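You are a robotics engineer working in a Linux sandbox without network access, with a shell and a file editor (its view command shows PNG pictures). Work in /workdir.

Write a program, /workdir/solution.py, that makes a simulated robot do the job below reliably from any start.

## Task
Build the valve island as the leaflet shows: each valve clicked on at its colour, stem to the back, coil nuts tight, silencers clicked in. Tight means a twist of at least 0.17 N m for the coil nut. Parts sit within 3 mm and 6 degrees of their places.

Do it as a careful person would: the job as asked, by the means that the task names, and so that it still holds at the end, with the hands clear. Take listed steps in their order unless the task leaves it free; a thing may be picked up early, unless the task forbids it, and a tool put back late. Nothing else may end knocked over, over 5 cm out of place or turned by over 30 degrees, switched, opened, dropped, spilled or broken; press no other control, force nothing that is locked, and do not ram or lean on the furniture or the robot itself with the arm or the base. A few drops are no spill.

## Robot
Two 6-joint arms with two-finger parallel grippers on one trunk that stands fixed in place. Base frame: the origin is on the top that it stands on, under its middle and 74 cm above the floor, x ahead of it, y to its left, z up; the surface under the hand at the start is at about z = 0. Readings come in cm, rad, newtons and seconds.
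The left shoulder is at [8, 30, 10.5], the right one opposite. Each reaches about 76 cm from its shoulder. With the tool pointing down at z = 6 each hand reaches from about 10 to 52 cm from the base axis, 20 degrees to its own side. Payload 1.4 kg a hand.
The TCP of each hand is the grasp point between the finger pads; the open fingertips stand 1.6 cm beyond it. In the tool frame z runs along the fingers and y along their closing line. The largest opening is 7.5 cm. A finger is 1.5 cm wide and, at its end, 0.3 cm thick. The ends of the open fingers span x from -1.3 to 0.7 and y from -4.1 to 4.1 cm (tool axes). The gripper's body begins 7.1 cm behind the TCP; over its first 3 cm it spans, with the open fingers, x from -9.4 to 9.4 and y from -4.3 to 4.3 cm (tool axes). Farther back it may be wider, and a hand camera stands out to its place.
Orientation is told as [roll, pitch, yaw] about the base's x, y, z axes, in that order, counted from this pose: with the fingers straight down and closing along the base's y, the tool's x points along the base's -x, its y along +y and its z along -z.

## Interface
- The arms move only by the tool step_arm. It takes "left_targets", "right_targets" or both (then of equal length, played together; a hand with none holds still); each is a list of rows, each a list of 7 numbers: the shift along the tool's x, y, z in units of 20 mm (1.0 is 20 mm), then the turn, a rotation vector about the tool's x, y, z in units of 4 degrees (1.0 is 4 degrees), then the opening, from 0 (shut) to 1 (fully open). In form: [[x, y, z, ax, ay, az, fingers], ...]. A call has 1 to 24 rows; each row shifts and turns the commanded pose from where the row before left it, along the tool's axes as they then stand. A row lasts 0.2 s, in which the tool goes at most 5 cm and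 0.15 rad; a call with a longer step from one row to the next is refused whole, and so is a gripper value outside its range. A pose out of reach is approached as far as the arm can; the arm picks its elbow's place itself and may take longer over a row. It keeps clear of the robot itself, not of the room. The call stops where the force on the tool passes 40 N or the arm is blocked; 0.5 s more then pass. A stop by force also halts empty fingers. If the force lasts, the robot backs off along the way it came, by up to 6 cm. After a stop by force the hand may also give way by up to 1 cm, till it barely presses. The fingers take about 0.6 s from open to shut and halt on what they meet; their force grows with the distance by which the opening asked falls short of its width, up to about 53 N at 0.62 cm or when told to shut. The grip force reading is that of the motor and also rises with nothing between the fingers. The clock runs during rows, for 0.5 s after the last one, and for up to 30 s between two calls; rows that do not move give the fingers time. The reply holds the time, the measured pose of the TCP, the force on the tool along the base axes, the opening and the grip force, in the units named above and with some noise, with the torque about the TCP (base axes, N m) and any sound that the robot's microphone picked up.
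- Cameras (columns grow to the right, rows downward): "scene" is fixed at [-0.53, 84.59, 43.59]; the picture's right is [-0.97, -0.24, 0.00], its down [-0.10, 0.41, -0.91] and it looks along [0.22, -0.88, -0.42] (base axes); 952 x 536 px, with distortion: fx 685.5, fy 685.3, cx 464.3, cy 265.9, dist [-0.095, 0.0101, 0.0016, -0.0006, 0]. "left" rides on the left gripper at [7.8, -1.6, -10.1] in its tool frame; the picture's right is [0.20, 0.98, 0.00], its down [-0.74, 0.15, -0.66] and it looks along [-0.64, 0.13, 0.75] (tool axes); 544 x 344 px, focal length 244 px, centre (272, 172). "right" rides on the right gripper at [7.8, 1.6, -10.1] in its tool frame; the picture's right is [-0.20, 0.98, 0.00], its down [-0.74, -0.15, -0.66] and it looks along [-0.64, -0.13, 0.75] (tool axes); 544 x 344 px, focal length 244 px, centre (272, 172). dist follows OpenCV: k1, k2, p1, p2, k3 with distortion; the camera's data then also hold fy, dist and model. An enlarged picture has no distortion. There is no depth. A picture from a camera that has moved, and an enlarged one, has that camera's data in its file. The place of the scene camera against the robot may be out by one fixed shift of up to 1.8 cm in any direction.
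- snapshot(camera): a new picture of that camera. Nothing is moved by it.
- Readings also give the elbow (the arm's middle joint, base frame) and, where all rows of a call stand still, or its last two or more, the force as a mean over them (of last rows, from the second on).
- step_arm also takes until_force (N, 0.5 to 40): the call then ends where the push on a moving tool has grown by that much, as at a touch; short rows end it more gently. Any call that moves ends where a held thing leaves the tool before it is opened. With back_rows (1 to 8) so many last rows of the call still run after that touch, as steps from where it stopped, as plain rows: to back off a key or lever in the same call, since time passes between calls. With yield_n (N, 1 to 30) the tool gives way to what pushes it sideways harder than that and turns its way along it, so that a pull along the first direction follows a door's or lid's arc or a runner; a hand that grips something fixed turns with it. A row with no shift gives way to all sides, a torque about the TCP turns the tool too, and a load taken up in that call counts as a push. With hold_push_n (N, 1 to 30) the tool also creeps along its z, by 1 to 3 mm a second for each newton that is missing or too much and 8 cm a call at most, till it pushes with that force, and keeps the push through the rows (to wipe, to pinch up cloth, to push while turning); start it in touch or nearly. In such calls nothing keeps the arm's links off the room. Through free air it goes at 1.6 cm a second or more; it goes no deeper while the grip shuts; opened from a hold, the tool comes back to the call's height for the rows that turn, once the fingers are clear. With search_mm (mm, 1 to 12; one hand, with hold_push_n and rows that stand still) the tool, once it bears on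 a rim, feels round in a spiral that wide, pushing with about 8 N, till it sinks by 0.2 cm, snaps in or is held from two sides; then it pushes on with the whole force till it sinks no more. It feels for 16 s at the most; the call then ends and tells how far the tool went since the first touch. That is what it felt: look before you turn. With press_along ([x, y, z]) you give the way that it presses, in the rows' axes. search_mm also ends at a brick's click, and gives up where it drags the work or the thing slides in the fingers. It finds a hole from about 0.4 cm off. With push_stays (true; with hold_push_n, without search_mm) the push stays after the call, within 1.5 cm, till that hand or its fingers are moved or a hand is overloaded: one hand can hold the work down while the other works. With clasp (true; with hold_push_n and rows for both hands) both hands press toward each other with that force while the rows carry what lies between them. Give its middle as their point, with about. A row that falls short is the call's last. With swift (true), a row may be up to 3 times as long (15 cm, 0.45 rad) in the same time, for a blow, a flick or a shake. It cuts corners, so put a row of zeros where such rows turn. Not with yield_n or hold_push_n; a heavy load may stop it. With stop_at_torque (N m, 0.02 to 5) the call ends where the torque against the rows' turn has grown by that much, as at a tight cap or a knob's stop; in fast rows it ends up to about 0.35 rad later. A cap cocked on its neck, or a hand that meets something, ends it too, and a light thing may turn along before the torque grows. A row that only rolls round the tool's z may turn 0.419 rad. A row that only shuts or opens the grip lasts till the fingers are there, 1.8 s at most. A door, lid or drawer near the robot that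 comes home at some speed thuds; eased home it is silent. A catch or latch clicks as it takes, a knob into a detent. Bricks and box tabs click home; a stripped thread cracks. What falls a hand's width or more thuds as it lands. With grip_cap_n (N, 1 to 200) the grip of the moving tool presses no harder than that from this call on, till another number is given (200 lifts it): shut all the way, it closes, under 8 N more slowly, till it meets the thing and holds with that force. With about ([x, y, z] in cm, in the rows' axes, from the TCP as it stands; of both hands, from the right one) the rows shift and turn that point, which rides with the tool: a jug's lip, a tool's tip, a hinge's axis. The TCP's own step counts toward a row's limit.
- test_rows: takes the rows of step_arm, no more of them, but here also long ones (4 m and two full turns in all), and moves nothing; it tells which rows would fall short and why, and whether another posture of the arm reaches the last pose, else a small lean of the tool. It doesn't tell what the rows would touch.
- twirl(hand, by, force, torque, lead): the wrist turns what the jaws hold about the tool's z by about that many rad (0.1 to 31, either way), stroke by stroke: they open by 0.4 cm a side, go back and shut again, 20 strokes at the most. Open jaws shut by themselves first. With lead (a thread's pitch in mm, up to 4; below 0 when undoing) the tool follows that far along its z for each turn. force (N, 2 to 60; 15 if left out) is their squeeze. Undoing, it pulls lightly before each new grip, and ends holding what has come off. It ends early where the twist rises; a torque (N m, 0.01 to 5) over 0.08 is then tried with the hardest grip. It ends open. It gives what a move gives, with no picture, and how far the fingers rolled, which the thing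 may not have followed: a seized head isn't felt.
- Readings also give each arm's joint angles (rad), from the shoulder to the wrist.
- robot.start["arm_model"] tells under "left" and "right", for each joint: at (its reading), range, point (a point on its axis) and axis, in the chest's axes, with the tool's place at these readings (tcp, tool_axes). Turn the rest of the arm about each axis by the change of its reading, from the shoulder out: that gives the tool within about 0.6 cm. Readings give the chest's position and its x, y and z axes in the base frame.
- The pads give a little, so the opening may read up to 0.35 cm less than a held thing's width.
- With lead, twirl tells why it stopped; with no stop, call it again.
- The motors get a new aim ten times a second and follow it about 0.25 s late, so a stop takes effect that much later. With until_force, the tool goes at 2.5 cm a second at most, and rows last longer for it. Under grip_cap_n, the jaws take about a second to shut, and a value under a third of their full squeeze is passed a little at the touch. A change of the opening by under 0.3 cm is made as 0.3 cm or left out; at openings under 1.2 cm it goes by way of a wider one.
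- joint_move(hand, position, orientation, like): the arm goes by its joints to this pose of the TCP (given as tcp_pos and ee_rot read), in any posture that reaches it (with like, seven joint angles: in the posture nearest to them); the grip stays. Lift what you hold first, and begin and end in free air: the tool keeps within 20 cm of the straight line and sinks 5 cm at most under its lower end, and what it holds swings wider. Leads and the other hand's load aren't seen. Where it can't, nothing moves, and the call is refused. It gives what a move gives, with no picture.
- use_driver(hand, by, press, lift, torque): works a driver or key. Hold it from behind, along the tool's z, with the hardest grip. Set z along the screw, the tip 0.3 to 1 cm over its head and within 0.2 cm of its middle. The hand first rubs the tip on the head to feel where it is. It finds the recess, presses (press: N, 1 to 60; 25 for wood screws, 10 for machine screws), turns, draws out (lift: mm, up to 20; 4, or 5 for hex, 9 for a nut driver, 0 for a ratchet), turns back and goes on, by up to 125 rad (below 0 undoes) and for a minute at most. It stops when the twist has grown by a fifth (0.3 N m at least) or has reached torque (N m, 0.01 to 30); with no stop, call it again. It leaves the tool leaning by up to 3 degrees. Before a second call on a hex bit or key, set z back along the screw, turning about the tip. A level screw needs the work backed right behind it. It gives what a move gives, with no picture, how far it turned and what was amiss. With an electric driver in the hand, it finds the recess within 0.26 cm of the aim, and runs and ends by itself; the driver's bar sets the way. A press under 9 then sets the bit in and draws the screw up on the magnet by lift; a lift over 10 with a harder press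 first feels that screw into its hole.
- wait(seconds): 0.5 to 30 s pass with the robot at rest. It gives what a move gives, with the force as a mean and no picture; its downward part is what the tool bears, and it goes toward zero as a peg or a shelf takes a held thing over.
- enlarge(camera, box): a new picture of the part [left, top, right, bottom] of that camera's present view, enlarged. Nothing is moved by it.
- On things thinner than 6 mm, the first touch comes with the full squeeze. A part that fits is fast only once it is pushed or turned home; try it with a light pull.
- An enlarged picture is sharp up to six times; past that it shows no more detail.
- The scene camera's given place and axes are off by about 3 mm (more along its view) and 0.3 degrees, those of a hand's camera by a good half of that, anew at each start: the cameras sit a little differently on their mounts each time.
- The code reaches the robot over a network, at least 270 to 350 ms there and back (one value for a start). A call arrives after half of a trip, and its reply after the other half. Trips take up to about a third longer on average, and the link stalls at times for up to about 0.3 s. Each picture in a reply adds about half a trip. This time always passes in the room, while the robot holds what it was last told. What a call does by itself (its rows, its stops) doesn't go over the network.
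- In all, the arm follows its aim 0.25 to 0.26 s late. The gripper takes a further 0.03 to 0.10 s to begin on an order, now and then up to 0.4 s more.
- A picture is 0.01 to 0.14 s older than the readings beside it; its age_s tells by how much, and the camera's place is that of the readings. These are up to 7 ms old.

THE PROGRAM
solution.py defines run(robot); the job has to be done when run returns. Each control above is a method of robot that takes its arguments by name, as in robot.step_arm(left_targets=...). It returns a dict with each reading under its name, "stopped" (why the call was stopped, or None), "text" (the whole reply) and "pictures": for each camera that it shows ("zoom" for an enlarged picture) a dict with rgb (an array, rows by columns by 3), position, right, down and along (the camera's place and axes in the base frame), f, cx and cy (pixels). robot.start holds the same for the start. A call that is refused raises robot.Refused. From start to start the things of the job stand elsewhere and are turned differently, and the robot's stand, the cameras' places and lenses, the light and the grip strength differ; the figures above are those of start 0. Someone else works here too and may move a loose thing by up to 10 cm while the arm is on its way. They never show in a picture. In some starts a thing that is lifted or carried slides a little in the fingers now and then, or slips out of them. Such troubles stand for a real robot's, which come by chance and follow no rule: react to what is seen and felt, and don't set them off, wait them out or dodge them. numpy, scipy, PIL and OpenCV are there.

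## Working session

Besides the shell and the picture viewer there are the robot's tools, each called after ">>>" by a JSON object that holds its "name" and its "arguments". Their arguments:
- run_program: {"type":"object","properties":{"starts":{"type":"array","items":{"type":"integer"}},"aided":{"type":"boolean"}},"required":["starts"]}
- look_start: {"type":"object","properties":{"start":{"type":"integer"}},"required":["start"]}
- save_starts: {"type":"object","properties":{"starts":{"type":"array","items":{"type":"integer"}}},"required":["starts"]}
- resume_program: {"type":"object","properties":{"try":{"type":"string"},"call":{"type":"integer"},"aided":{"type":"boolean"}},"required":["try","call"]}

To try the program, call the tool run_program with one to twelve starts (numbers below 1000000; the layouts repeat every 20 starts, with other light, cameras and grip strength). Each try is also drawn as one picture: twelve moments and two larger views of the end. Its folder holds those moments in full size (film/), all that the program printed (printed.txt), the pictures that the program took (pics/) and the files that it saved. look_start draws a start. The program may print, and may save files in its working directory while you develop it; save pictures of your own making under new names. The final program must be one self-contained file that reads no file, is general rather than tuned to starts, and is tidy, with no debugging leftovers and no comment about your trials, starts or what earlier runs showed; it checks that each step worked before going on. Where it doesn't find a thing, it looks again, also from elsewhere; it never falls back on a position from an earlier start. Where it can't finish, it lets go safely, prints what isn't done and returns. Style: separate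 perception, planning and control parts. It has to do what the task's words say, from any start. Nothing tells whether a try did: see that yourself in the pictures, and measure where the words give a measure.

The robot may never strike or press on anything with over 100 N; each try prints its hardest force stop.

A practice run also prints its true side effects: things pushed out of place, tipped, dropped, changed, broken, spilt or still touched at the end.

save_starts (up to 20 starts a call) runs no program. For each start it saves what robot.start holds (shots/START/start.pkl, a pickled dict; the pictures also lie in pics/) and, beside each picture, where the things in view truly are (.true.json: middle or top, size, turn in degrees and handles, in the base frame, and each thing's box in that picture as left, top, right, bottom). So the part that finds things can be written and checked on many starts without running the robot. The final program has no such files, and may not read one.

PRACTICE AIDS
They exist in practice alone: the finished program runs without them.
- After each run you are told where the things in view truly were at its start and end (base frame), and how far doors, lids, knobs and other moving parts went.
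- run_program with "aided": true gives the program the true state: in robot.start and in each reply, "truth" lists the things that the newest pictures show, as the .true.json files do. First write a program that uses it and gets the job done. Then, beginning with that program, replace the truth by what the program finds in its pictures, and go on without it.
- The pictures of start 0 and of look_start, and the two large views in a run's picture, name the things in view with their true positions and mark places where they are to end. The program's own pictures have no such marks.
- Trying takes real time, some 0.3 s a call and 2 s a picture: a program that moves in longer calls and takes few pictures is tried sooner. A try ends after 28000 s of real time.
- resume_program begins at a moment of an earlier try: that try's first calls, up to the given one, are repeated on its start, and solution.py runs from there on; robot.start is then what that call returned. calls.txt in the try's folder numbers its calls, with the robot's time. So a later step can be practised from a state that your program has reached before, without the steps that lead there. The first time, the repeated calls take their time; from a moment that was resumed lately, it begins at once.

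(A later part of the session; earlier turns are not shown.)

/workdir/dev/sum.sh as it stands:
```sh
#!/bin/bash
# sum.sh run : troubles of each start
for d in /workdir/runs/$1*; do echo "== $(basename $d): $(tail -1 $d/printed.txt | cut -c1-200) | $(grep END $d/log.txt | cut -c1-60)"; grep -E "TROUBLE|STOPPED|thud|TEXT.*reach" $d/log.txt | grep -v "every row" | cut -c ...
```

>>> {"name": "run_program", "arguments": {"starts": [0,10,12,13,14,15,16,17,18,19,21,25], "aided": true}}

```text
start 0: the program ran to its end; ended at 1973 s after 832 calls; force stops 0; side effects: none; picture: runs/037_start0/film.png
truly, at the start (base frame, cm): black gasket middle [43.2, 23.8, 1.6], turned -90.0 degrees; solenoid coil middle [15.9, -12.4, 1.4], turned -139.0 degrees; black gasket middle [43.2, 17.8, 1.6], turned -90.0 degrees; black gasket middle [43.2, 11.8, 1.6], turned -90.0 degrees; solenoid coil middle [29.4, -5.6, 1.4], turned -143.0 degrees; red valve middle [33.6, 9.7, 1.6], turned -39.0 degrees; coil nut middle [17.9, 30.4, 0.7], turned 109.0 degrees; yellow valve middle [32.9, 33.0, 3.4], turned -93.0 degrees; coil nut middle [13.6, 20.4, 0.7], turned -145.0 degrees; blue valve middle [32.9, 25.1, 1.6], turned 129.0 degrees; coil nut middle [31.5, 40.2, 0.7], turned -71.0 degrees; silencer middle [43.2, 5.8, 2.9], turned -90.0 degrees; silencer middle [43.2, 0.8, 2.9], turned -90.0 degrees; baffle nut middle [20.7, -37.0, 9.4], turned -90.0 degrees; filter bowl middle [20.7, -37.0, 8.2], turned -90.0 degrees; bowl guard middle [20.7, -37.0, 7.7], turned -90.0 degrees
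truly, at the end (base frame, cm): black gasket middle [24.2, 12.8, 2.8], turned -90.0 degrees; solenoid coil middle [25.2, 12.8, 7.4], turned -91.0 degrees; black gasket middle [24.2, 18.6, 2.8], turned -90.0 degrees; solenoid coil middle [25.2, 7.0, 7.4], turned -90.0 degrees; black gasket middle [24.2, 7.0, 2.8], turned -90.0 degrees; solenoid coil middle [25.2, 18.6, 7.4], turned -91.0 degrees; red valve middle [24.2, 18.6, 6.4], turned -91.0 degrees; coil nut middle [25.2, 12.8, 9.4], turned 60.0 degrees; yellow valve middle [24.2, 12.8, 6.4], turned -90.0 degrees; coil nut middle [25.2, 7.0, 9.4], turned -152.0 degrees; blue valve middle [24.2, 7.0, 6.4], turned -91.0 degrees; coil nut middle [25.2, 18.6, 9.4], turned -92.0 degrees; silencer middle [24.2, 23.6, 3.7], turned -80.0 degrees; silencer middle [24.2, 2.0, 3.7], turned 90.0 degrees; baffle nut middle [20.7, -37.0, 9.4], turned -90.0 degrees; filter bowl middle [20.7, -37.0, 8.2], turned -90.0 degrees
The valve island is built.

start 10: the program ran to its end; ended at 1931 s after 825 calls; force stops 0; side effects: none; picture: runs/037_start10/film.png
truly, at the start (base frame, cm): black gasket middle [43.2, 18.8, 1.6], turned -90.0 degrees; solenoid coil middle [11.4, -9.3, 1.4], turned -30.0 degrees; black gasket middle [43.2, 12.8, 1.6], turned -90.0 degrees; solenoid coil middle [30.1, -11.6, 1.4], turned 71.0 degrees; black gasket middle [43.2, 6.8, 1.6], turned -90.0 degrees; solenoid coil middle [36.2, -5.1, 1.4], turned 145.0 degrees; red valve middle [33.1, 7.1, 1.6], turned 32.0 degrees; coil nut middle [17.2, 10.6, 0.7], turned 7.0 degrees; yellow valve middle [26.0, 27.3, 3.4], turned -64.0 degrees; coil nut middle [36.5, 22.5, 0.7], turned -172.0 degrees; blue valve middle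 [34.2, 15.8, 3.4], turned -81.0 degrees; coil nut middle [34.6, 29.4, 0.7], turned 117.0 degrees; silencer middle [43.2, 0.8, 2.9], turned -90.0 degrees; silencer middle [37.6, -14.6, 0.9], turned -110.0 degrees; new element middle [20.7, -29.0, 1.7], turned -90.0 degrees; filter bowl middle [20.7, -42.0, 8.2], turned -90.0 degrees
truly, at the end (base frame, cm): black gasket middle [24.2, 2.0, 2.8], turned -90.0 degrees; solenoid coil middle [25.2, 2.1, 7.4], turned -90.0 degrees; black gasket middle [24.2, 7.8, 2.8], turned -90.0 degrees; solenoid coil middle [25.3, 7.9, 7.4], turned -90.0 degrees; black gasket middle [24.2, 13.6, 2.8], turned -90.0 degrees; solenoid coil middle [25.2, 13.6, 7.4], turned -90.0 degrees; red valve middle [24.2, 13.6, 6.4], turned -91.0 degrees; coil nut middle [25.3, 2.0, 9.5], turned 95.0 degrees; yellow valve middle [24.2, 7.8, 6.4], turned -90.0 degrees; coil nut middle [25.3, 7.8, 9.5], turned -117.0 degrees; blue valve middle [24.2, 2.0, 6.4], turned -91.0 degrees; coil nut middle [25.2, 13.6, 9.4], turned 62.0 degrees; silencer middle [24.2, -3.0, 3.7], turned -52.0 degrees; silencer middle [24.2, 18.6, 3.7], turned 45.0 degrees; baffle nut middle [20.7, -42.0, 9.4], turned -90.0 degrees; filter bowl middle [20.7, -42.0, 8.2], turned -90.0 degrees
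The valve island is built.

start 12: the program ran to its end; ended at 1914 s after 823 calls; force stops 0; side effects: none; picture: runs/037_start12/film.png
truly, at the start (base frame, cm): black gasket middle [48.2, 8.8, 1.6], turned -90.0 degrees; solenoid coil middle [13.7, -13.8, 1.4], turned 102.0 degrees; black gasket middle [48.2, 2.8, 1.6], turned -90.0 degrees; solenoid coil middle [38.4, -16.2, 1.4], turned -39.0 degrees; black gasket middle [48.3, -3.1, 1.6], turned -92.0 degrees; solenoid coil middle [31.9, -21.5, 1.4], turned -108.0 degrees; red valve middle [37.2, -7.8, 1.6], turned -144.0 degrees; coil nut middle [13.4, 23.1, 0.7], turned -106.0 degrees; yellow valve middle [34.5, 13.2, 3.4], turned -71.0 degrees; coil nut middle [35.7, 21.0, 0.7], turned -80.0 degrees; blue valve middle [38.3, 2.3, 1.6], turned 50.0 degrees; coil nut middle [45.3, 18.5, 0.7], turned -14.0 degrees; silencer middle [48.2, -9.2, 2.9], turned -90.0 degrees; silencer middle [48.2, -14.2, 2.9], turned -90.0 degrees; valve ball middle [43.7, 36.0, 2.1], turned -90.0 degrees; valve ball middle [43.7, 40.4, 2.1], turned -90.0 degrees
truly, at the end (base frame, cm): black gasket middle [29.2, -2.2, 2.8], turned -90.0 degrees; solenoid coil middle [30.2, 3.7, 7.4], turned -90.0 degrees; black gasket middle [29.2, 3.6, 2.8], turned -90.0 degrees; solenoid coil middle [30.2, -2.2, 7.4], turned -91.0 degrees; black gasket middle [29.2, -8.0, 2.8], turned -91.0 degrees; solenoid coil middle [30.2, -8.1, 7.4], turned -91.0 degrees; red valve middle [29.2, 3.7, 6.4], turned -90.0 degrees; coil nut middle [30.2, -8.0, 9.5], turned -64.0 degrees; yellow valve middle [29.2, -2.2, 6.4], turned -91.0 degrees; coil nut middle [30.2, -2.2, 9.5], turned -174.0 degrees; blue valve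 middle [29.2, -8.0, 6.4], turned -91.0 degrees; coil nut middle [30.2, 3.8, 9.5], turned 52.0 degrees; silencer middle [29.2, -13.0, 3.7], turned 105.0 degrees; silencer middle [29.2, 8.6, 3.7], turned -50.0 degrees; baffle nut middle [25.7, -52.0, 9.4], turned -90.0 degrees; filter bowl middle [25.7, -52.0, 8.2], turned -90.0 degrees
Not done: a coil does not seem to be in its place; a coil does not seem to be in its place

start 13: the program ran to its end; ended at 362 s after 170 calls; force stops 0; side effects: none; picture: runs/037_start13/film.png
truly, at the start (base frame, cm): black gasket middle [48.2, 8.8, 1.6], turned -90.0 degrees; solenoid coil middle [34.4, -20.9, 1.4], turned -83.0 degrees; black gasket middle [48.2, 2.8, 1.6], turned -90.0 degrees; solenoid coil middle [26.2, -20.2, 1.4], turned 73.0 degrees; black gasket middle [48.2, -3.2, 1.6], turned -90.0 degrees; solenoid coil middle [42.7, -18.8, 1.4], turned 166.0 degrees; red valve middle [35.3, -9.6, 1.6], turned 118.0 degrees; coil nut middle [22.1, 18.5, 0.7], turned -160.0 degrees; yellow valve middle [40.0, 14.6, 3.4], turned -113.0 degrees; coil nut middle [23.3, 10.6, 0.7], turned -27.0 degrees; blue valve middle [38.9, 5.3, 1.6], turned -105.0 degrees; coil nut middle [46.4, 20.8, 0.7], turned 136.0 degrees; silencer middle [51.9, -12.0, 0.9], turned -92.0 degrees; silencer middle [48.2, -14.2, 2.9], turned -90.0 degrees; valve ball middle [43.7, 36.0, 2.1], turned -90.0 degrees; valve ball middle [43.7, 40.4, 2.1], turned -90.0 degrees
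truly, at the end (base frame, cm): black gasket middle [29.2, 3.6, 2.8], turned -90.0 degrees; solenoid coil middle [34.4, -20.9, 1.4], turned -83.0 degrees; black gasket middle [29.2, -2.2, 2.8], turned -90.0 degrees; solenoid coil middle [26.2, -20.2, 1.4], turned 73.0 degrees; black gasket middle [29.2, -8.0, 2.8], turned -90.0 degrees; solenoid coil middle [42.7, -18.8, 1.4], turned 166.0 degrees; red valve middle [18.4, -21.7, 1.6], turned -90.0 degrees; coil nut middle [22.1, 18.5, 0.7], turned -160.0 degrees; yellow valve middle [40.0, 14.6, 3.4], turned -113.0 degrees; coil nut middle [23.3, 10.6, 0.7], turned -27.0 degrees; blue valve middle [38.9, 5.3, 1.6], turned -105.0 degrees; coil nut middle [46.4, 20.8, 0.7], turned 136.0 degrees; silencer middle [51.9, -12.0, 0.9], turned -92.0 degrees; silencer middle [48.2, -14.2, 2.9], turned -90.0 degrees; filter bowl middle [25.7, -52.0, 8.2], turned -90.0 degrees; bowl guard middle [25.7, -52.0, 7.7], turned -90.0 degrees
Not done: the right arm would meet the robot; not mounted: 1 x red valve; not mounted: 1 x yellow valve; not mounted: 1 x blue valve; not mounted: 3 x coil; not mounted: 3 x coil nut; not mounted: 2 x silencer

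start 14: the program ran to its end; ended at 589 s after 295 calls; force stops 0; side effects: none; picture: runs/037_start14/film.png
truly, at the start (base frame, cm): black gasket middle [48.2, 23.8, 1.6], turned -90.0 degrees; solenoid coil middle [12.9, 2.0, 1.4], turned -112.0 degrees; black gasket middle [48.4, 17.7, 1.6], turned -90.0 degrees; solenoid coil middle [38.9, -7.8, 1.4], turned 59.0 degrees; black gasket middle [48.2, 11.8, 1.6], turned -90.0 degrees; solenoid coil middle [33.2, -3.0, 1.4], turned -118.0 degrees; red valve middle [41.1, 7.4, 1.6], turned -59.0 degrees; coil nut middle [11.8, 20.6, 0.7], turned -138.0 degrees; yellow valve middle [32.5, 32.0, 3.4], turned -72.0 degrees; coil nut middle [20.7, 34.6, 0.7], turned 166.0 degrees; blue valve middle [37.8, 17.7, 1.6], turned 173.0 degrees; coil nut middle [46.8, 36.0, 0.7], turned -121.0 degrees; silencer middle [48.2, 5.8, 2.9], turned -90.0 degrees; silencer middle [43.4, 1.3, 0.9], turned 55.0 degrees; air filter leaflet middle [52.6, -39.0, 13.3], turned -90.0 degrees; baffle nut middle [25.7, -37.0, 9.4], turned -90.0 degrees
truly, at the end (base frame, cm): black gasket middle [29.2, 12.8, 2.8], turned -90.0 degrees; solenoid coil middle [12.9, 2.0, 1.4], turned -112.0 degrees; black gasket middle [29.2, 7.0, 2.8], turned -90.0 degrees; solenoid coil middle [38.9, -7.8, 1.4], turned 59.0 degrees; black gasket middle [29.2, 18.6, 2.8], turned -90.0 degrees; solenoid coil middle [33.2, -3.0, 1.4], turned -118.0 degrees; red valve middle [29.2, 18.6, 6.4], turned -90.0 degrees; yellow valve middle [29.2, 12.8, 6.4], turned -90.0 degrees; coil nut middle [20.7, 34.6, 0.7], turned 166.0 degrees; blue valve middle [29.2, 7.0, 6.4], turned -90.0 degrees; coil nut middle [46.8, 36.0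, 0.7], turned -121.0 degrees; silencer middle [48.2, 5.8, 2.9], turned -90.0 degrees; silencer middle [43.4, 1.3, 0.9], turned 55.0 degrees; baffle nut middle [25.7, -37.0, 9.4], turned -90.0 degrees; filter bowl middle [25.7, -37.0, 8.2], turned -90.0 degrees; bowl guard middle [25.7, -37.0, 7.7], turned -90.0 degrees
Not done: no free route; not mounted: 3 x coil; not mounted: 3 x coil nut; not mounted: 2 x silencer

start 15: the program ran to its end; ended at 2048 s after 840 calls; force stops 0; side effects: none; picture: runs/037_start15/film.png
truly, at the start (base frame, cm): black gasket middle [48.2, 18.8, 1.6], turned -90.0 degrees; solenoid coil middle [37.1, -0.4, 1.4], turned 12.0 degrees; black gasket middle [48.2, 12.8, 1.6], turned -90.0 degrees; solenoid coil middle [22.9, -7.1, 1.4], turned 79.0 degrees; black gasket middle [48.2, 6.8, 1.6], turned -90.0 degrees; solenoid coil middle [42.6, -4.2, 1.4], turned 165.0 degrees; red valve middle [37.8, 4.7, 3.4], turned -89.0 degrees; coil nut middle [25.6, 36.6, 0.7], turned 89.0 degrees; yellow valve middle [40.8, 25.9, 3.4], turned -103.0 degrees; coil nut middle [30.9, 31.2, 0.7], turned 59.0 degrees; blue valve middle [37.4, 15.9, 1.6], turned -85.0 degrees; coil nut middle [51.8, 36.3, 0.7], turned -156.0 degrees; silencer middle [48.2, 0.8, 2.9], turned -90.0 degrees; silencer middle [48.2, -4.2, 2.9], turned -90.0 degrees; air filter leaflet middle [52.6, -44.0, 13.3], turned -90.0 degrees; valve ball middle [43.7, 46.0, 2.1], turned -90.0 degrees
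truly, at the end (base frame, cm): black gasket middle [29.2, 2.0, 2.8], turned -90.0 degrees; solenoid coil middle [30.2, 2.0, 7.4], turned -92.0 degrees; black gasket middle [29.2, 13.6, 2.8], turned -90.0 degrees; solenoid coil middle [30.2, 7.8, 7.4], turned -91.0 degrees; black gasket middle [29.2, 7.8, 2.8], turned -90.0 degrees; solenoid coil middle [30.2, 13.6, 7.4], turned -91.0 degrees; red valve middle [29.2, 13.6, 6.4], turned -91.0 degrees; coil nut middle [30.3, 7.8, 9.5], turned -43.0 degrees; yellow valve middle [29.2, 7.8, 6.4], turned -91.0 degrees; coil nut middle [30.2, 13.6, 9.5], turned 71.0 degrees; blue valve middle [29.2, 2.0, 6.4], turned -91.0 degrees; coil nut middle [30.3, 2.0, 9.5], turned -89.0 degrees; silencer middle [29.2, 18.6, 3.7], turned -137.0 degrees; silencer middle [29.2, -3.0, 3.7], turned 91.0 degrees; baffle nut middle [25.7, -42.0, 9.4], turned -90.0 degrees; filter bowl middle [25.7, -42.0, 8.2], turned -90.0 degrees
The valve island is built.

start 16: the program ran to its end; ended at 1896 s after 819 calls; force stops 0; side effects: none; picture: runs/037_start16/film.png
truly, at the start (base frame, cm): black gasket middle [48.2, 18.8, 1.6], turned -90.0 degrees; solenoid coil middle [18.1, -9.2, 1.4], turned -173.0 degrees; black gasket middle [48.2, 12.8, 1.6], turned -90.0 degrees; solenoid coil middle [31.2, -10.6, 1.4], turned 11.0 degrees; black gasket middle [48.2, 6.8, 1.6], turned -90.0 degrees; solenoid coil middle [40.3, -1.2, 1.4], turned -23.0 degrees; red valve middle [37.4, 7.0, 1.6], turned 33.0 degrees; coil nut middle [27.4, 27.4, 0.7], turned 75.0 degrees; yellow valve middle [37.5, 20.4, 3.4], turned -84.0 degrees; coil nut middle [22.2, 19.2, 0.7], turned -92.0 degrees; blue valve middle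 [39.8, 13.5, 3.4], turned -89.0 degrees; coil nut middle [39.4, 25.2, 0.7], turned 80.0 degrees; silencer middle [54.0, 2.8, 0.9], turned 4.0 degrees; silencer middle [50.2, -11.4, 0.9], turned 47.0 degrees; new element middle [25.7, -29.0, 1.7], turned -90.0 degrees; air filter leaflet middle [52.6, -44.0, 13.3], turned -90.0 degrees
truly, at the end (base frame, cm): black gasket middle [29.2, 2.0, 2.8], turned -90.0 degrees; solenoid coil middle [30.2, 13.6, 7.4], turned -91.0 degrees; black gasket middle [29.2, 13.6, 2.8], turned -90.0 degrees; solenoid coil middle [30.2, 2.0, 7.4], turned -90.0 degrees; black gasket middle [29.2, 7.8, 2.8], turned -90.0 degrees; solenoid coil middle [30.2, 7.8, 7.4], turned -92.0 degrees; red valve middle [29.2, 13.6, 6.4], turned -91.0 degrees; coil nut middle [30.2, 13.6, 9.4], turned -21.0 degrees; yellow valve middle [29.2, 7.8, 6.4], turned -91.0 degrees; coil nut middle [30.2, 2.0, 9.5], turned -147.0 degrees; blue valve middle [29.2, 2.0, 6.4], turned -91.0 degrees; coil nut middle [30.2, 7.8, 9.5], turned 27.0 degrees; silencer middle [29.2, 18.6, 3.7], turned -150.0 degrees; silencer middle [29.2, -3.0, 3.7], turned -27.0 degrees; baffle nut middle [25.7, -42.0, 9.4], turned -90.0 degrees; filter bowl middle [25.7, -42.0, 8.2], turned -90.0 degrees
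Not done: a coil does not seem to be in its place; a coil does not seem to be in its place

start 17: the program ran to its end; ended at 2089 s after 887 calls; force stops 0; side effects: none; picture: runs/037_start17/film.png
truly, at the start (base frame, cm): black gasket middle [43.2, 13.8, 1.6], turned -90.0 degrees; solenoid coil middle [30.2, -19.6, 1.4], turned 27.0 degrees; black gasket middle [43.2, 7.8, 1.6], turned -90.0 degrees; solenoid coil middle [29.6, -25.4, 1.4], turned 66.0 degrees; solenoid coil middle [23.6, -19.1, 1.4], turned 31.0 degrees; red valve middle [32.2, 0.9, 1.6], turned 121.0 degrees; coil nut middle [18.3, 10.4, 0.7], turned 52.0 degrees; yellow valve middle [33.3, 20.7, 1.6], turned 28.0 degrees; blue valve middle [30.8, 13.5, 3.4], turned -92.0 degrees; coil nut middle [23.5, 26.3, 0.7], turned -124.0 degrees; silencer middle [38.8, -6.4, 0.9], turned -111.0 degrees; silencer middle [42.2, -13.4, 0.9], turned -115.0 degrees; valve ball middle [38.7, 41.0, 2.1], turned -90.0 degrees; new element middle [20.7, -34.0, 1.7], turned -90.0 degrees; valve ball middle [38.7, 45.4, 2.1], turned -90.0 degrees; baffle nut middle [20.7, -47.0, 9.4], turned -90.0 degrees
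truly, at the end (base frame, cm): black gasket middle [24.2, -2.9, 2.8], turned -90.0 degrees; solenoid coil middle [25.2, -3.0, 7.4], turned -91.0 degrees; black gasket middle [24.2, 8.6, 2.8], turned -90.0 degrees; solenoid coil middle [25.2, 8.5, 7.4], turned -90.0 degrees; black gasket middle [24.2, 2.8, 2.8], turned -90.0 degrees; solenoid coil middle [25.2, 2.8, 7.4], turned -91.0 degrees; red valve middle [24.2, 8.6, 6.4], turned -91.0 degrees; coil nut middle [25.2, -3.0, 9.4], turned -115.0 degrees; yellow valve middle [24.2, 2.8, 6.4], turned -91.0 degrees; coil nut middle [25.2, 2.8, 9.4], turned 37.0 degrees; blue valve middle [24.2, -3.0, 6.4], turned -91.0 degrees; coil nut middle [25.2, 8.6, 9.4], turned -83.0 degrees; silencer middle [24.2, -8.0, 3.7], turned -49.0 degrees; silencer middle [24.2, 13.6, 3.7], turned 63.0 degrees; baffle nut middle [20.7, -47.0, 9.4], turned -90.0 degrees; filter bowl middle [20.7, -47.0, 8.2], turned -90.0 degrees
The valve island is built.

start 18: the program ran to its end; ended at 2022 s after 872 calls; force stops 0; side effects: none; picture: runs/037_start18/film.png
truly, at the start (base frame, cm): black gasket middle [43.2, 18.8, 1.6], turned -90.0 degrees; solenoid coil middle [22.6, -14.9, 1.4], turned -174.0 degrees; black gasket middle [43.2, 12.8, 1.6], turned -90.0 degrees; solenoid coil middle [21.7, -9.0, 1.4], turned 164.0 degrees; black gasket middle [43.2, 6.8, 1.6], turned -90.0 degrees; solenoid coil middle [29.1, -9.8, 1.4], turned -65.0 degrees; red valve middle [32.0, 3.6, 1.6], turned 58.0 degrees; coil nut middle [14.6, 26.8, 0.7], turned -61.0 degrees; yellow valve middle [32.9, 23.0, 1.6], turned 1.0 degrees; coil nut middle [39.2, 32.3, 0.7], turned -136.0 degrees; blue valve middle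 [33.8, 13.1, 1.6], turned -173.0 degrees; coil nut middle [25.9, 34.0, 0.7], turned 172.0 degrees; silencer middle [43.2, 0.8, 2.9], turned -90.0 degrees; silencer middle [29.6, -16.7, 0.9], turned -66.0 degrees; new element middle [20.7, -29.0, 1.7], turned -90.0 degrees; filter bowl middle [20.7, -42.0, 8.2], turned -90.0 degrees
truly, at the end (base frame, cm): black gasket middle [24.2, 7.8, 2.8], turned -90.0 degrees; solenoid coil middle [25.2, 7.8, 7.4], turned -91.0 degrees; black gasket middle [24.2, 13.6, 2.8], turned -90.0 degrees; solenoid coil middle [25.2, 13.6, 7.4], turned -91.0 degrees; black gasket middle [24.2, 2.0, 2.8], turned -90.0 degrees; solenoid coil middle [25.2, 2.0, 7.4], turned -91.0 degrees; red valve middle [24.2, 13.6, 6.4], turned -91.0 degrees; coil nut middle [25.2, 2.0, 9.4], turned -74.0 degrees; yellow valve middle [24.2, 7.8, 6.4], turned -91.0 degrees; coil nut middle [25.2, 13.6, 9.4], turned -176.0 degrees; blue valve middle [24.2, 2.0, 6.4], turned -91.0 degrees; coil nut middle [25.2, 7.8, 9.5], turned 154.0 degrees; silencer middle [24.2, 18.6, 3.7], turned -161.0 degrees; silencer middle [24.2, -3.0, 3.7], turned -54.0 degrees; baffle nut middle [20.7, -42.0, 9.4], turned -90.0 degrees; filter bowl middle [20.7, -42.0, 8.2], turned -90.0 degrees
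The valve island is built.

start 19: the program ran to its end; ended at 1897 s after 813 calls; force stops 0; side effects: none; picture: runs/037_start19/film.png
truly, at the start (base frame, cm): black gasket middle [48.2, 8.8, 1.6], turned -90.0 degrees; black gasket middle [48.2, 2.8, 1.6], turned -90.0 degrees; solenoid coil middle [35.8, -22.7, 1.4], turned -105.0 degrees; black gasket middle [48.2, -3.2, 1.6], turned -90.0 degrees; solenoid coil middle [35.8, -14.8, 1.4], turned 89.0 degrees; red valve middle [37.6, -3.2, 1.6], turned -77.0 degrees; yellow valve middle [31.3, 18.5, 1.6], turned -120.0 degrees; coil nut middle [44.7, 25.6, 0.7], turned 164.0 degrees; blue valve middle [39.6, 5.1, 3.4], turned -72.0 degrees; coil nut middle [38.5, 19.1, 0.7], turned 86.0 degrees; silencer middle [43.5, -11.2, 0.9], turned -133.0 degrees; silencer middle [48.2, -14.2, 2.9], turned -90.0 degrees; valve ball middle [43.7, 36.0, 2.1], turned -90.0 degrees; valve ball middle [43.7, 40.4, 2.1], turned -90.0 degrees; red gasket middle [43.7, 45.4, 1.6], turned -90.0 degrees; valve head body middle [29.9, 45.0, 3.3], turned -90.0 degrees
truly, at the end (base frame, cm): black gasket middle [29.2, 3.6, 2.8], turned -90.0 degrees; solenoid coil middle [30.2, 3.7, 7.4], turned -91.0 degrees; black gasket middle [29.2, -8.0, 2.8], turned -90.0 degrees; solenoid coil middle [30.2, -8.0, 7.4], turned -91.0 degrees; black gasket middle [29.2, -2.2, 2.8], turned -90.0 degrees; solenoid coil middle [30.2, -2.1, 7.4], turned -91.0 degrees; red valve middle [29.2, 3.6, 6.4], turned -91.0 degrees; coil nut middle [30.2, -2.2, 9.5], turned -151.0 degrees; yellow valve middle [29.2, -2.2, 6.4], turned -91.0 degrees; coil nut middle [30.2, 3.6, 9.5], turned 146.0 degrees; blue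 valve middle [29.2, -8.0, 6.4], turned -91.0 degrees; coil nut middle [30.2, -8.0, 9.4], turned -129.0 degrees; silencer middle [29.2, 8.6, 3.7], turned 177.0 degrees; silencer middle [29.2, -13.0, 3.7], turned -111.0 degrees; baffle nut middle [25.7, -52.0, 9.4], turned -90.0 degrees; filter bowl middle [25.7, -52.0, 8.2], turned -90.0 degrees
The valve island is built.

start 21: the program ran to its end; ended at 408 s after 225 calls; force stops 0; side effects: none; picture: runs/037_start21/film.png
truly, at the start (base frame, cm): black gasket middle [43.3, 28.5, 1.6], turned -88.0 degrees; solenoid coil middle [10.0, 13.9, 1.4], turned -28.0 degrees; black gasket middle [43.2, 22.8, 1.6], turned -90.0 degrees; solenoid coil middle [20.7, 3.6, 1.4], turned -113.0 degrees; black gasket middle [43.2, 16.8, 1.6], turned -90.0 degrees; red valve middle [33.2, 10.2, 3.4], turned -89.0 degrees; coil nut middle [12.7, 37.1, 0.7], turned -101.0 degrees; yellow valve middle [31.0, 34.4, 1.6], turned -100.0 degrees; coil nut middle [19.2, 45.3, 0.7], turned 67.0 degrees; blue valve middle [33.7, 19.5, 1.6], turned 50.0 degrees; coil nut middle [31.8, 42.7, 0.7], turned 66.0 degrees; silencer middle [43.2, 10.8, 2.9], turned -90.0 degrees; silencer middle [39.3, 5.3, 0.9], turned -106.0 degrees; filter bowl middle [20.7, -32.0, 8.2], turned -90.0 degrees; bowl guard middle [20.7, -32.0, 7.7], turned -90.0 degrees; swirl ring middle [20.7, -32.0, 4.8], turned -90.0 degrees
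truly, at the end (base frame, cm): black gasket middle [24.2, 12.0, 2.8], turned -90.0 degrees; solenoid coil middle [10.0, 13.9, 1.4], turned -28.0 degrees; black gasket middle [24.2, 23.6, 2.8], turned -91.0 degrees; solenoid coil middle [20.7, 3.6, 1.4], turned -113.0 degrees; black gasket middle [43.1, 14.8, 1.3], turned -90.0 degrees; solenoid coil middle [23.4, -1.2, 1.4], turned -88.0 degrees; red valve middle [33.2, 10.2, 3.4], turned -89.0 degrees; coil nut middle [12.7, 37.1, 0.7], turned -101.0 degrees; yellow valve middle [31.0, 34.4, 1.6], turned -100.0 degrees; coil nut middle [19.2, 45.3, 0.7], turned 67.0 degrees; blue valve middle [33.7, 19.5, 1.6], turned 50.0 degrees; coil nut middle [31.8, 42.7, 0.7], turned 66.0 degrees; silencer middle [43.2, 10.8, 2.9], turned -90.0 degrees; silencer middle [39.3, 5.3, 0.9], turned -106.0 degrees; filter bowl middle [20.7, -32.0, 8.2], turned -90.0 degrees; bowl guard middle [20.7, -32.0, 7.7], turned -90.0 degrees
Not done: no gasket can be gripped; not mounted: 1 x gasket; not mounted: 1 x red valve; not mounted: 1 x yellow valve; not mounted: 1 x blue valve; not mounted: 3 x coil; not mounted: 3 x coil nut; not mounted: 2 x silencer

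start 25: the program ran to its end; ended at 2080 s after 885 calls; force stops 0; side effects: none; picture: runs/037_start25/film.png
truly, at the start (base frame, cm): black gasket middle [43.2, 3.8, 1.6], turned -90.0 degrees; solenoid coil middle [11.1, -9.7, 1.4], turned -176.0 degrees; black gasket middle [43.2, -2.2, 1.6], turned -90.0 degrees; solenoid coil middle [31.7, -27.1, 1.4], turned 38.0 degrees; black gasket middle [43.2, -8.2, 1.6], turned -90.0 degrees; solenoid coil middle [32.7, -5.0, 1.4], turned -157.0 degrees; red valve middle [35.9, -10.7, 3.4], turned -89.0 degrees; coil nut middle [2.9, 16.5, 0.7], turned -3.0 degrees; yellow valve middle [23.9, 14.5, 1.6], turned -2.0 degrees; coil nut middle [37.6, 24.3, 0.7], turned -37.0 degrees; blue valve middle [33.4, 3.1, 1.6], turned -151.0 degrees; coil nut middle [43.0, 13.0, 0.7], turned 48.0 degrees; silencer middle [43.2, -14.2, 2.9], turned -90.0 degrees; silencer middle [46.9, -17.7, 0.9], turned 81.0 degrees; valve ball middle [38.7, 31.0, 2.1], turned -90.0 degrees; valve ball middle [38.7, 35.4, 2.1], turned -90.0 degrees
truly, at the end (base frame, cm): black gasket middle [24.2, -7.2, 2.8], turned -89.0 degrees; solenoid coil middle [25.2, -1.4, 7.4], turned -91.0 degrees; solenoid coil middle [25.3, -7.2, 7.5], turned -91.0 degrees; solenoid coil middle [25.1, -13.1, 7.4], turned -91.0 degrees; red valve middle [24.2, -1.4, 6.4], turned -91.0 degrees; coil nut middle [25.2, -13.0, 9.5], turned -157.0 degrees; yellow valve middle [24.3, -7.2, 6.5], turned -91.0 degrees; coil nut middle [25.2, -1.4, 9.5], turned 34.0 degrees; blue valve middle [24.2, -13.0, 6.4], turned -91.0 degrees; coil nut middle [25.3, -7.2, 9.6], turned -25.0 degrees; silencer middle [24.2, 3.6, 3.7], turned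 1.0 degrees; silencer middle [24.2, -18.0, 3.7], turned -60.0 degrees; filter bowl middle [20.7, -57.0, 8.2], turned -90.0 degrees; bowl guard middle [20.7, -57.0, 7.7], turned -90.0 degrees; clogged element middle [20.7, -57.0, 6.9], turned -90.0 degrees; valve head body middle [24.9, 40.0, 3.3], turned -90.0 degrees
The valve island is built.
```

```bash
cd /workdir; dev/sum.sh 037 14
```

```text
== 037_start0: The valve island is built. | [1973 c832 p122] END real 979 s cpu 82
[300 c144 p35] TROUBLE the red valve has moved
[680 c334 p69] TROUBLE the coil is not where it was
== 037_start10: The valve island is built. | [1930 c825 p120] END real 946 s cpu 67
[203 c81 p22]    STOPPED step_arm stopped in row 4 (left hand): the held thing left the tool; the commanded pose is now the measured one
[203 c81 p22] TROUBLE the left arm was stopped: stopped in row 4 (left hand): the held thing left the tool; the commanded pose is now the measured one
== 037_start12: Not done: a coil does not seem to be in its place; a coil does not seem to be in its place | [1914 c823 p123] END real 951 s cpu 79
[580 c280 p56] TROUBLE the coil is not where it was
[1440 c637 p100]    TEXT left hand would fall short: row 23 (row 23: the arm would meet the robot's body; short by 0.3 cm and 0.035 rad; no clear posture reaches the last
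[1440 c637 p100] TROUBLE the left arm would meet the robot
== 037_start13: Not done: the right arm would meet the robot; not mounted: 1 x red valve; not mounted: 1 x yellow valve; not mounted: 1 x blue valve; not mounted: 3 x coil; not mounted: 3 x coil nut; not mounted: 2 x | [361 c170 p34] END real 287 s cpu 52
[323 c153 p34]    TEXT right hand out of reach, approached as far as the arm can: row 1 (row 1: the arm would meet the robot's body; short by 0.5 cm and 0.017 rad)
[323 c153 p34] TROUBLE the right arm was stopped: out of reach
[323 c154 p34]    TEXT right hand would fall short: row 1, 2, 3, 4, 5, 6, 7, 8 (row 1: the arm would meet the robot's body; short by 0.6 cm and 0.017 rad; no clear postur
[328 c158 p34]    TEXT right hand would fall short: row 2, 3 (row 2: the arm would meet the robot's body; short by 0.4 cm and 0.0 rad; no clear posture reaches the last p
[328 c158 p34] TROUBLE the right arm would meet the robot
[332 c161 p34]    TEXT right hand would fall short: row 9, 10, 11 (row 9: the arm would meet the robot's body; short by 1.5 cm and 0.035 rad; no clear posture reaches the
[332 c161 p34] TROUBLE the right arm would meet the robot
[336 c164 p34]    TEXT right hand would fall short: row 16, 17, 18, 19 (row 16: the arm would meet the robot's body; short by 0.8 cm and 0.035 rad; no clear posture reach
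[336 c164 p34] TROUBLE the right arm would meet the robot
[336 c165 p34]    TEXT right hand would fall short: row 11, 12, 13 (row 11: the arm would meet the robot's body; short by 0.5 cm and 0.017 rad; no clear posture reaches t
[336 c165 p34] TROUBLE the right arm would meet the robot
[336 c166 p34]    TEXT right hand would fall short: row 11, 12, 13 (row 11: the arm would meet the robot's body; short by 0.5 cm and 0.017 rad; no clear posture reaches t
[336 c166 p34] TROUBLE the right arm would meet the robot
[336 c167 p34]    TEXT right hand would fall short: row 11, 12, 13 (row 11: the arm would meet the robot's body; short by 0.5 cm and 0.017 rad; no clear posture reaches t
== 037_start14: Not done: no free route; not mounted: 3 x coil; not mounted: 3 x coil nut; not mounted: 2 x silencer | [588 c295 p62] END real 428 s cpu 96
[588 c295 p62] TROUBLE no free route
[588 c295 p62] TROUBLE no free route
[588 c295 p62] TROUBLE no free route
[588 c295 p62] TROUBLE no free route
[588 c295 p62] TROUBLE no free route
[588 c295 p62] TROUBLE no free route
[588 c295 p62] TROUBLE no free route
[588 c295 p62] TROUBLE no free route
== 037_start15: The valve island is built. | [2048 c840 p123] END real 976 s cpu 64
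[288 c129 p32] TROUBLE the gasket cannot be mounted from its grip
== 037_start16: Not done: a coil does not seem to be in its place; a coil does not seem to be in its place | [1895 c819 p124] END real 932 s cpu 72
[215 c90 p23] TROUBLE the gasket was not gripped well
[235 c103 p24] TROUBLE the gasket was not gripped well
== 037_start17: The valve island is built. | [2088 c887 p151] END real 1064 s cpu 77
[726 c358 p82]    STOPPED step_arm stopped in row 9 (right hand): the held thing left the tool; the commanded pose is now the measured one
[726 c358 p82] TROUBLE the right arm was stopped: stopped in row 9 (right hand): the held thing left the tool; the commanded pose is now the measured one
[770 c387 p91]    STOPPED step_arm stopped in row 7 (right hand): the held thing left the tool; the commanded pose is now the measured one
[770 c387 p91] TROUBLE the right arm was stopped: stopped in row 7 (right hand): the held thing left the tool; the commanded pose is now the measured one
[1971 c827 p139] TROUBLE the silencer is not where it was
[2000 c839 p141] TROUBLE the silencer has moved
== 037_start18: The valve island is built. | [2021 c872 p129] END real 1021 s cpu 67
[202 c79 p22] TROUBLE the gasket was not gripped well
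[219 c90 p23] TROUBLE the gasket was not gripped well
== 037_start19: The valve island is built. | [1896 c813 p125] END real 955 s cpu 66
[1406 c610 p98]    STOPPED step_arm stopped in row 8 (left hand): the held thing left the tool; the commanded pose is now the measured one
[1406 c610 p98] TROUBLE the left arm was stopped: stopped in row 8 (left hand): the held thing left the tool; the commanded pose is now the measured one
== 037_start21: Not done: no gasket can be gripped; not mounted: 1 x gasket; not mounted: 1 x red valve; not mounted: 1 x yellow valve; not mounted: 1 x blue valve; not mounted: 3 x coil; not mounted: 3 x coil nut; n | [408 c225 p52] END real 273 s cpu 40
[145 c52 p16] TROUBLE the gasket was not gripped well
[163 c64 p17] TROUBLE the gasket was not gripped well
[219 c100 p23] TROUBLE the gasket was not gripped well
[234 c110 p24] TROUBLE the gasket was not gripped well
[249 c120 p25] TROUBLE the gasket was not gripped well
[264 c130 p26] TROUBLE the gasket was not gripped well
[312 c162 p32] TROUBLE the gasket is not where it was
[331 c173 p34] TROUBLE the gasket was not gripped well
[338 c179 p35] TROUBLE the gasket has moved
[349 c188 p38] TROUBLE no gasket can be gripped
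[357 c195 p41] TROUBLE the gasket is not where it was
[371 c205 p45] TROUBLE the gasket is not where it was
[385 c215 p49] TROUBLE no gasket can be gripped
[395 c222 p52] TROUBLE no gasket can be gripped
== 037_start25: The valve island is built. | [2079 c885 p139] END real 973 s cpu 92
[425 c197 p43] TROUBLE the yellow valve has moved
[1539 c655 p106]    TEXT right hand would fall short: row 1, 2 (row 1: the arm would meet the robot's body; short by 0.6 cm and 0.035 rad; another posture of the arm reac
[1539 c655 p106] TROUBLE the right arm would meet the robot
[1961 c819 p124] TROUBLE no silencer can be gripped
```

```bash
cd /workdir; for s in 21; do grep -v "  grip\|off seat\|over\|entered" runs/037_start$s/log.txt | cut -c1-220 | head -60; done; for s in 16 18; do grep -A1 "take gasket" runs/037_start$s/log.txt | cut -c1-220; done
```

```text
[115 c45 p15] survey ['left'] [False, True, True, True, False, True, True, True, True]
[115 c45 p15] STATE survey
[137 c48 p16] take gasket left shift [ 0.21 -0.26  0.07] tilt 0 open 5.0 q 0.91 TRUTH [43.2, 22.8, 1.6] yaw -90.0 tilt 0 err [ 0.1  -0.29  0.08] -> 0.0
[145 c52 p16]   at grasp [ 0.07 -0.06  0.11] width 0.0 3.0 20.1
[145 c52 p16] TROUBLE the gasket was not gripped well
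[152 c58 p17] take gasket left shift [0.23 0.01 0.14] tilt 0 open 5.0 q 0.94 TRUTH [43.3, 28.5, 1.6] yaw -88.0 tilt 0 err [ 0.02 -0.07  0.15] -> 0.0
[163 c64 p17]   at grasp [-0.08 -0.03 -0.04] width 0.0 3.0 11.7
[163 c64 p17] TROUBLE the gasket was not gripped well
[170 c70 p18] take gasket left shift [-0.05  0.05 -0.03] tilt 0 open 5.0 q 0.91 TRUTH [43.3, 28.5, 1.6] yaw -88.0 tilt 0 err [-0.04 -0.02  0.11] -> -5.8
[178 c75 p18]   at grasp [ 0.05 -0.03  0.01] width 2.93 3.0 14.9
[203 c91 p22] STATE p1
[207 c94 p23] take gasket left shift [ 0.01 -0.13  0.07] tilt 0 open 5.0 q 0.91 TRUTH [43.2, 16.8, 1.6] yaw -90.0 tilt 0 err [ 0.11 -0.17  0.07] -> 0.0
[219 c100 p23]   at grasp [-0.13  0.07  0.04] width 0.0 3.0 6.0
[219 c100 p23] TROUBLE the gasket was not gripped well
[226 c106 p24] take gasket left shift [0.02 0.17 0.08] tilt 0 open 5.0 q 0.92 TRUTH [43.2, 22.7, 1.6] yaw -90.0 tilt 0 err [ 0.13 -0.02  0.16] -> 0.0
[234 c110 p24]   at grasp [-0.01  0.04  0.03] width 0.0 3.0 11.1
[234 c110 p24] TROUBLE the gasket was not gripped well
[241 c116 p25] take gasket left shift [-0.03 -0.13  0.01] tilt 0 open 5.0 q 0.92 TRUTH [43.2, 16.8, 1.6] yaw -90.0 tilt 0 err [ 0.09 -0.3   0.08] -> 0.0
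[249 c120 p25]   at grasp [ 0.05 -0.05  0.08] width 0.0 3.0 10.2
[249 c120 p25] TROUBLE the gasket was not gripped well
[256 c126 p26] take gasket left shift [0.12 0.23 0.08] tilt 0 open 5.0 q 0.93 TRUTH [43.2, 16.8, 1.6] yaw -90.0 tilt 0 err [ 0.22 -0.07  0.16] -> 0.0
[264 c130 p26]   at grasp [-0.07 -0.   -0.  ] width 0.0 3.0 45.9
[264 c130 p26] TROUBLE the gasket was not gripped well
[272 c136 p27] take gasket left shift [-0.05 -0.    0.02] tilt 0 open 5.0 q 0.91 TRUTH [43.2, 22.7, 1.6] yaw -90.0 tilt 0 err [ 0.08 -0.02  0.18] -> 5.8
[278 c140 p27]   at grasp [ 0.1  -0.01  0.04] width 2.93 3.0 15.3
[307 c159 p31] STATE p2
[312 c162 p32] locate failed 0.20 1.00 [43.42 16.73  1.76] TRUTH [43.2, 15.7, 1.5] yaw -91.0 tilt 30 err [0.22 1.03 0.26]
[312 c162 p32] TROUBLE the gasket is not where it was
[316 c165 p33] find gasket [43.42 16.73  0.  ] 1 0
[322 c168 p34] take gasket left shift [-0.07 -0.13 -0.11] tilt 0 open 3.7 q 0.76 TRUTH [43.2, 15.7, 1.5] yaw -91.0 tilt 30 err [ 0.11 -0.16  0.02] -> 0.0
[331 c173 p34]   at grasp [-0.06  0.05  0.03] width 0.0 3.0 45.8
[331 c173 p34] TROUBLE the gasket was not gripped well
[338 c179 p35] take gasket left shift [-0.06 -1.02  0.04] tilt 7 open 3.7 q 0.75 TRUTH [43.1, 14.8, 1.3] yaw -90.0 tilt 18 err [ 0.15 -0.28  0.26] -> 0.0
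[338 c179 p35] TROUBLE the gasket has moved
[349 c188 p38] TROUBLE no gasket can be gripped
[357 c195 p41] locate failed 0.53 1.00 [43.24 14.65  1.65] TRUTH [43.1, 14.8, 1.3] yaw -90.0 tilt 18 err [ 0.14 -0.15  0.35]
[357 c195 p41] TROUBLE the gasket is not where it was
[362 c198 p42] find gasket [43.24 14.65  0.  ] 1 0
[371 c205 p45] locate failed 0.53 0.80 [43.63 14.46  0.81] TRUTH [43.1, 14.8, 1.3] yaw -90.0 tilt 18 err [ 0.53 -0.34 -0.49]
[371 c205 p45] TROUBLE the gasket is not where it was
[375 c208 p46] find gasket [43.63 14.46  0.  ] 1 0
[385 c215 p49] TROUBLE no gasket can be gripped
[395 c222 p52] TROUBLE no gasket can be gripped
[408 c225 p52] END real 273 s cpu 40
[148 c49 p16] take gasket left shift [ 0.33 -0.3   0.01] tilt 0 open 5.0 q 0.95 TRUTH [48.2, 18.8, 1.6] yaw -90.0 tilt 0 err [ 0.13 -0.23  0.01] -> -5.8
[155 c53 p16]   at grasp [-0.02 -0.01  0.09] width 2.94 3.0 14.9
--
[202 c83 p23] take gasket left shift [ 0.24 -0.04 -0.09] tilt 0 open 5.0 q 0.94 TRUTH [48.2, 12.8, 1.6] yaw -90.0 tilt 0 err [ 0.17  0.07 -0.09] -> 5.8
[215 c90 p23]   at grasp [-0.07 -0.01  0.05] width 0.0 3.0 4.0
--
[222 c96 p24] take gasket left shift [ 0.07 -0.24  0.08] tilt 0 open 5.0 q 0.95 TRUTH [48.2, 12.8, 1.6] yaw -90.0 tilt 0 err [ 0.25 -0.17 -0.01] -> 5.8
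[235 c103 p24]   at grasp [-0.15  0.07 -0.03] width 0.0 3.0 6.0
--
[242 c109 p25] take gasket left shift [-0.02 -0.09  0.02] tilt 0 open 5.0 q 0.95 TRUTH [48.2, 12.8, 1.6] yaw -90.0 tilt 0 err [ 0.24 -0.26  0.01] -> 5.8
[249 c113 p25]   at grasp [ 0.04 -0.04  0.04] width 2.91 3.0 14.8
--
[284 c135 p30] take gasket left shift [ 0.25 -0.11 -0.08] tilt 7 open 5.0 q 0.92 TRUTH [48.2, 6.8, 1.6] yaw -90.0 tilt 0 err [ 0.23  0.02 -0.08] -> 0.0
[296 c142 p30]   at grasp [-0.08  0.05  0.08] width 2.91 3.0 14.8
[155 c51 p17] take gasket left shift [ 0.04 -0.07 -0.02] tilt 7 open 5.0 q 0.95 TRUTH [43.2, 6.8, 1.6] yaw -90.0 tilt 0 err [ 0.13 -0.15 -0.01] -> -5.8
[163 c56 p17]   at grasp [-0.02  0.08 -0.1 ] width 2.92 3.0 13.7
--
[191 c75 p22] take gasket left shift [ 0.07  0.18 -0.1 ] tilt 7 open 5.0 q 0.93 TRUTH [43.2, 18.8, 1.6] yaw -90.0 tilt 0 err [-0.01  0.1  -0.09] -> 5.8
[202 c79 p22]   at grasp [ 0.11 -0.01  0.09] width 1.36 3.0 9.3
--
[209 c85 p23] take gasket left shift [-0.03  0.34  0.01] tilt 7 open 5.0 q 0.93 TRUTH [43.2, 19.3, 1.6] yaw -87.0 tilt 0 err [-0.04 -0.05 -0.08] -> 5.8
[219 c90 p23]   at grasp [0.02 0.04 0.07] width 0.0 3.0 19.0
--
[226 c96 p24] take gasket left shift [-0.06 -0.03 -0.08] tilt 7 open 5.0 q 0.94 TRUTH [43.2, 12.8, 1.6] yaw -90.0 tilt 0 err [ 0.   -0.08 -0.08] -> 5.8
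[233 c100 p24]   at grasp [-0.05  0.03  0.06] width 2.92 3.0 12.9
--
[264 c120 p29] take gasket left shift [ 0.05  0.38 -0.01] tilt 7 open 5.0 q 0.94 TRUTH [43.2, 19.5, 1.6] yaw -88.0 tilt 0 err [ 0.    0.13 -0.09] -> 0.0
[271 c124 p29]   at grasp [ 0.07 -0.03  0.08] width 2.92 3.0 12.2
```

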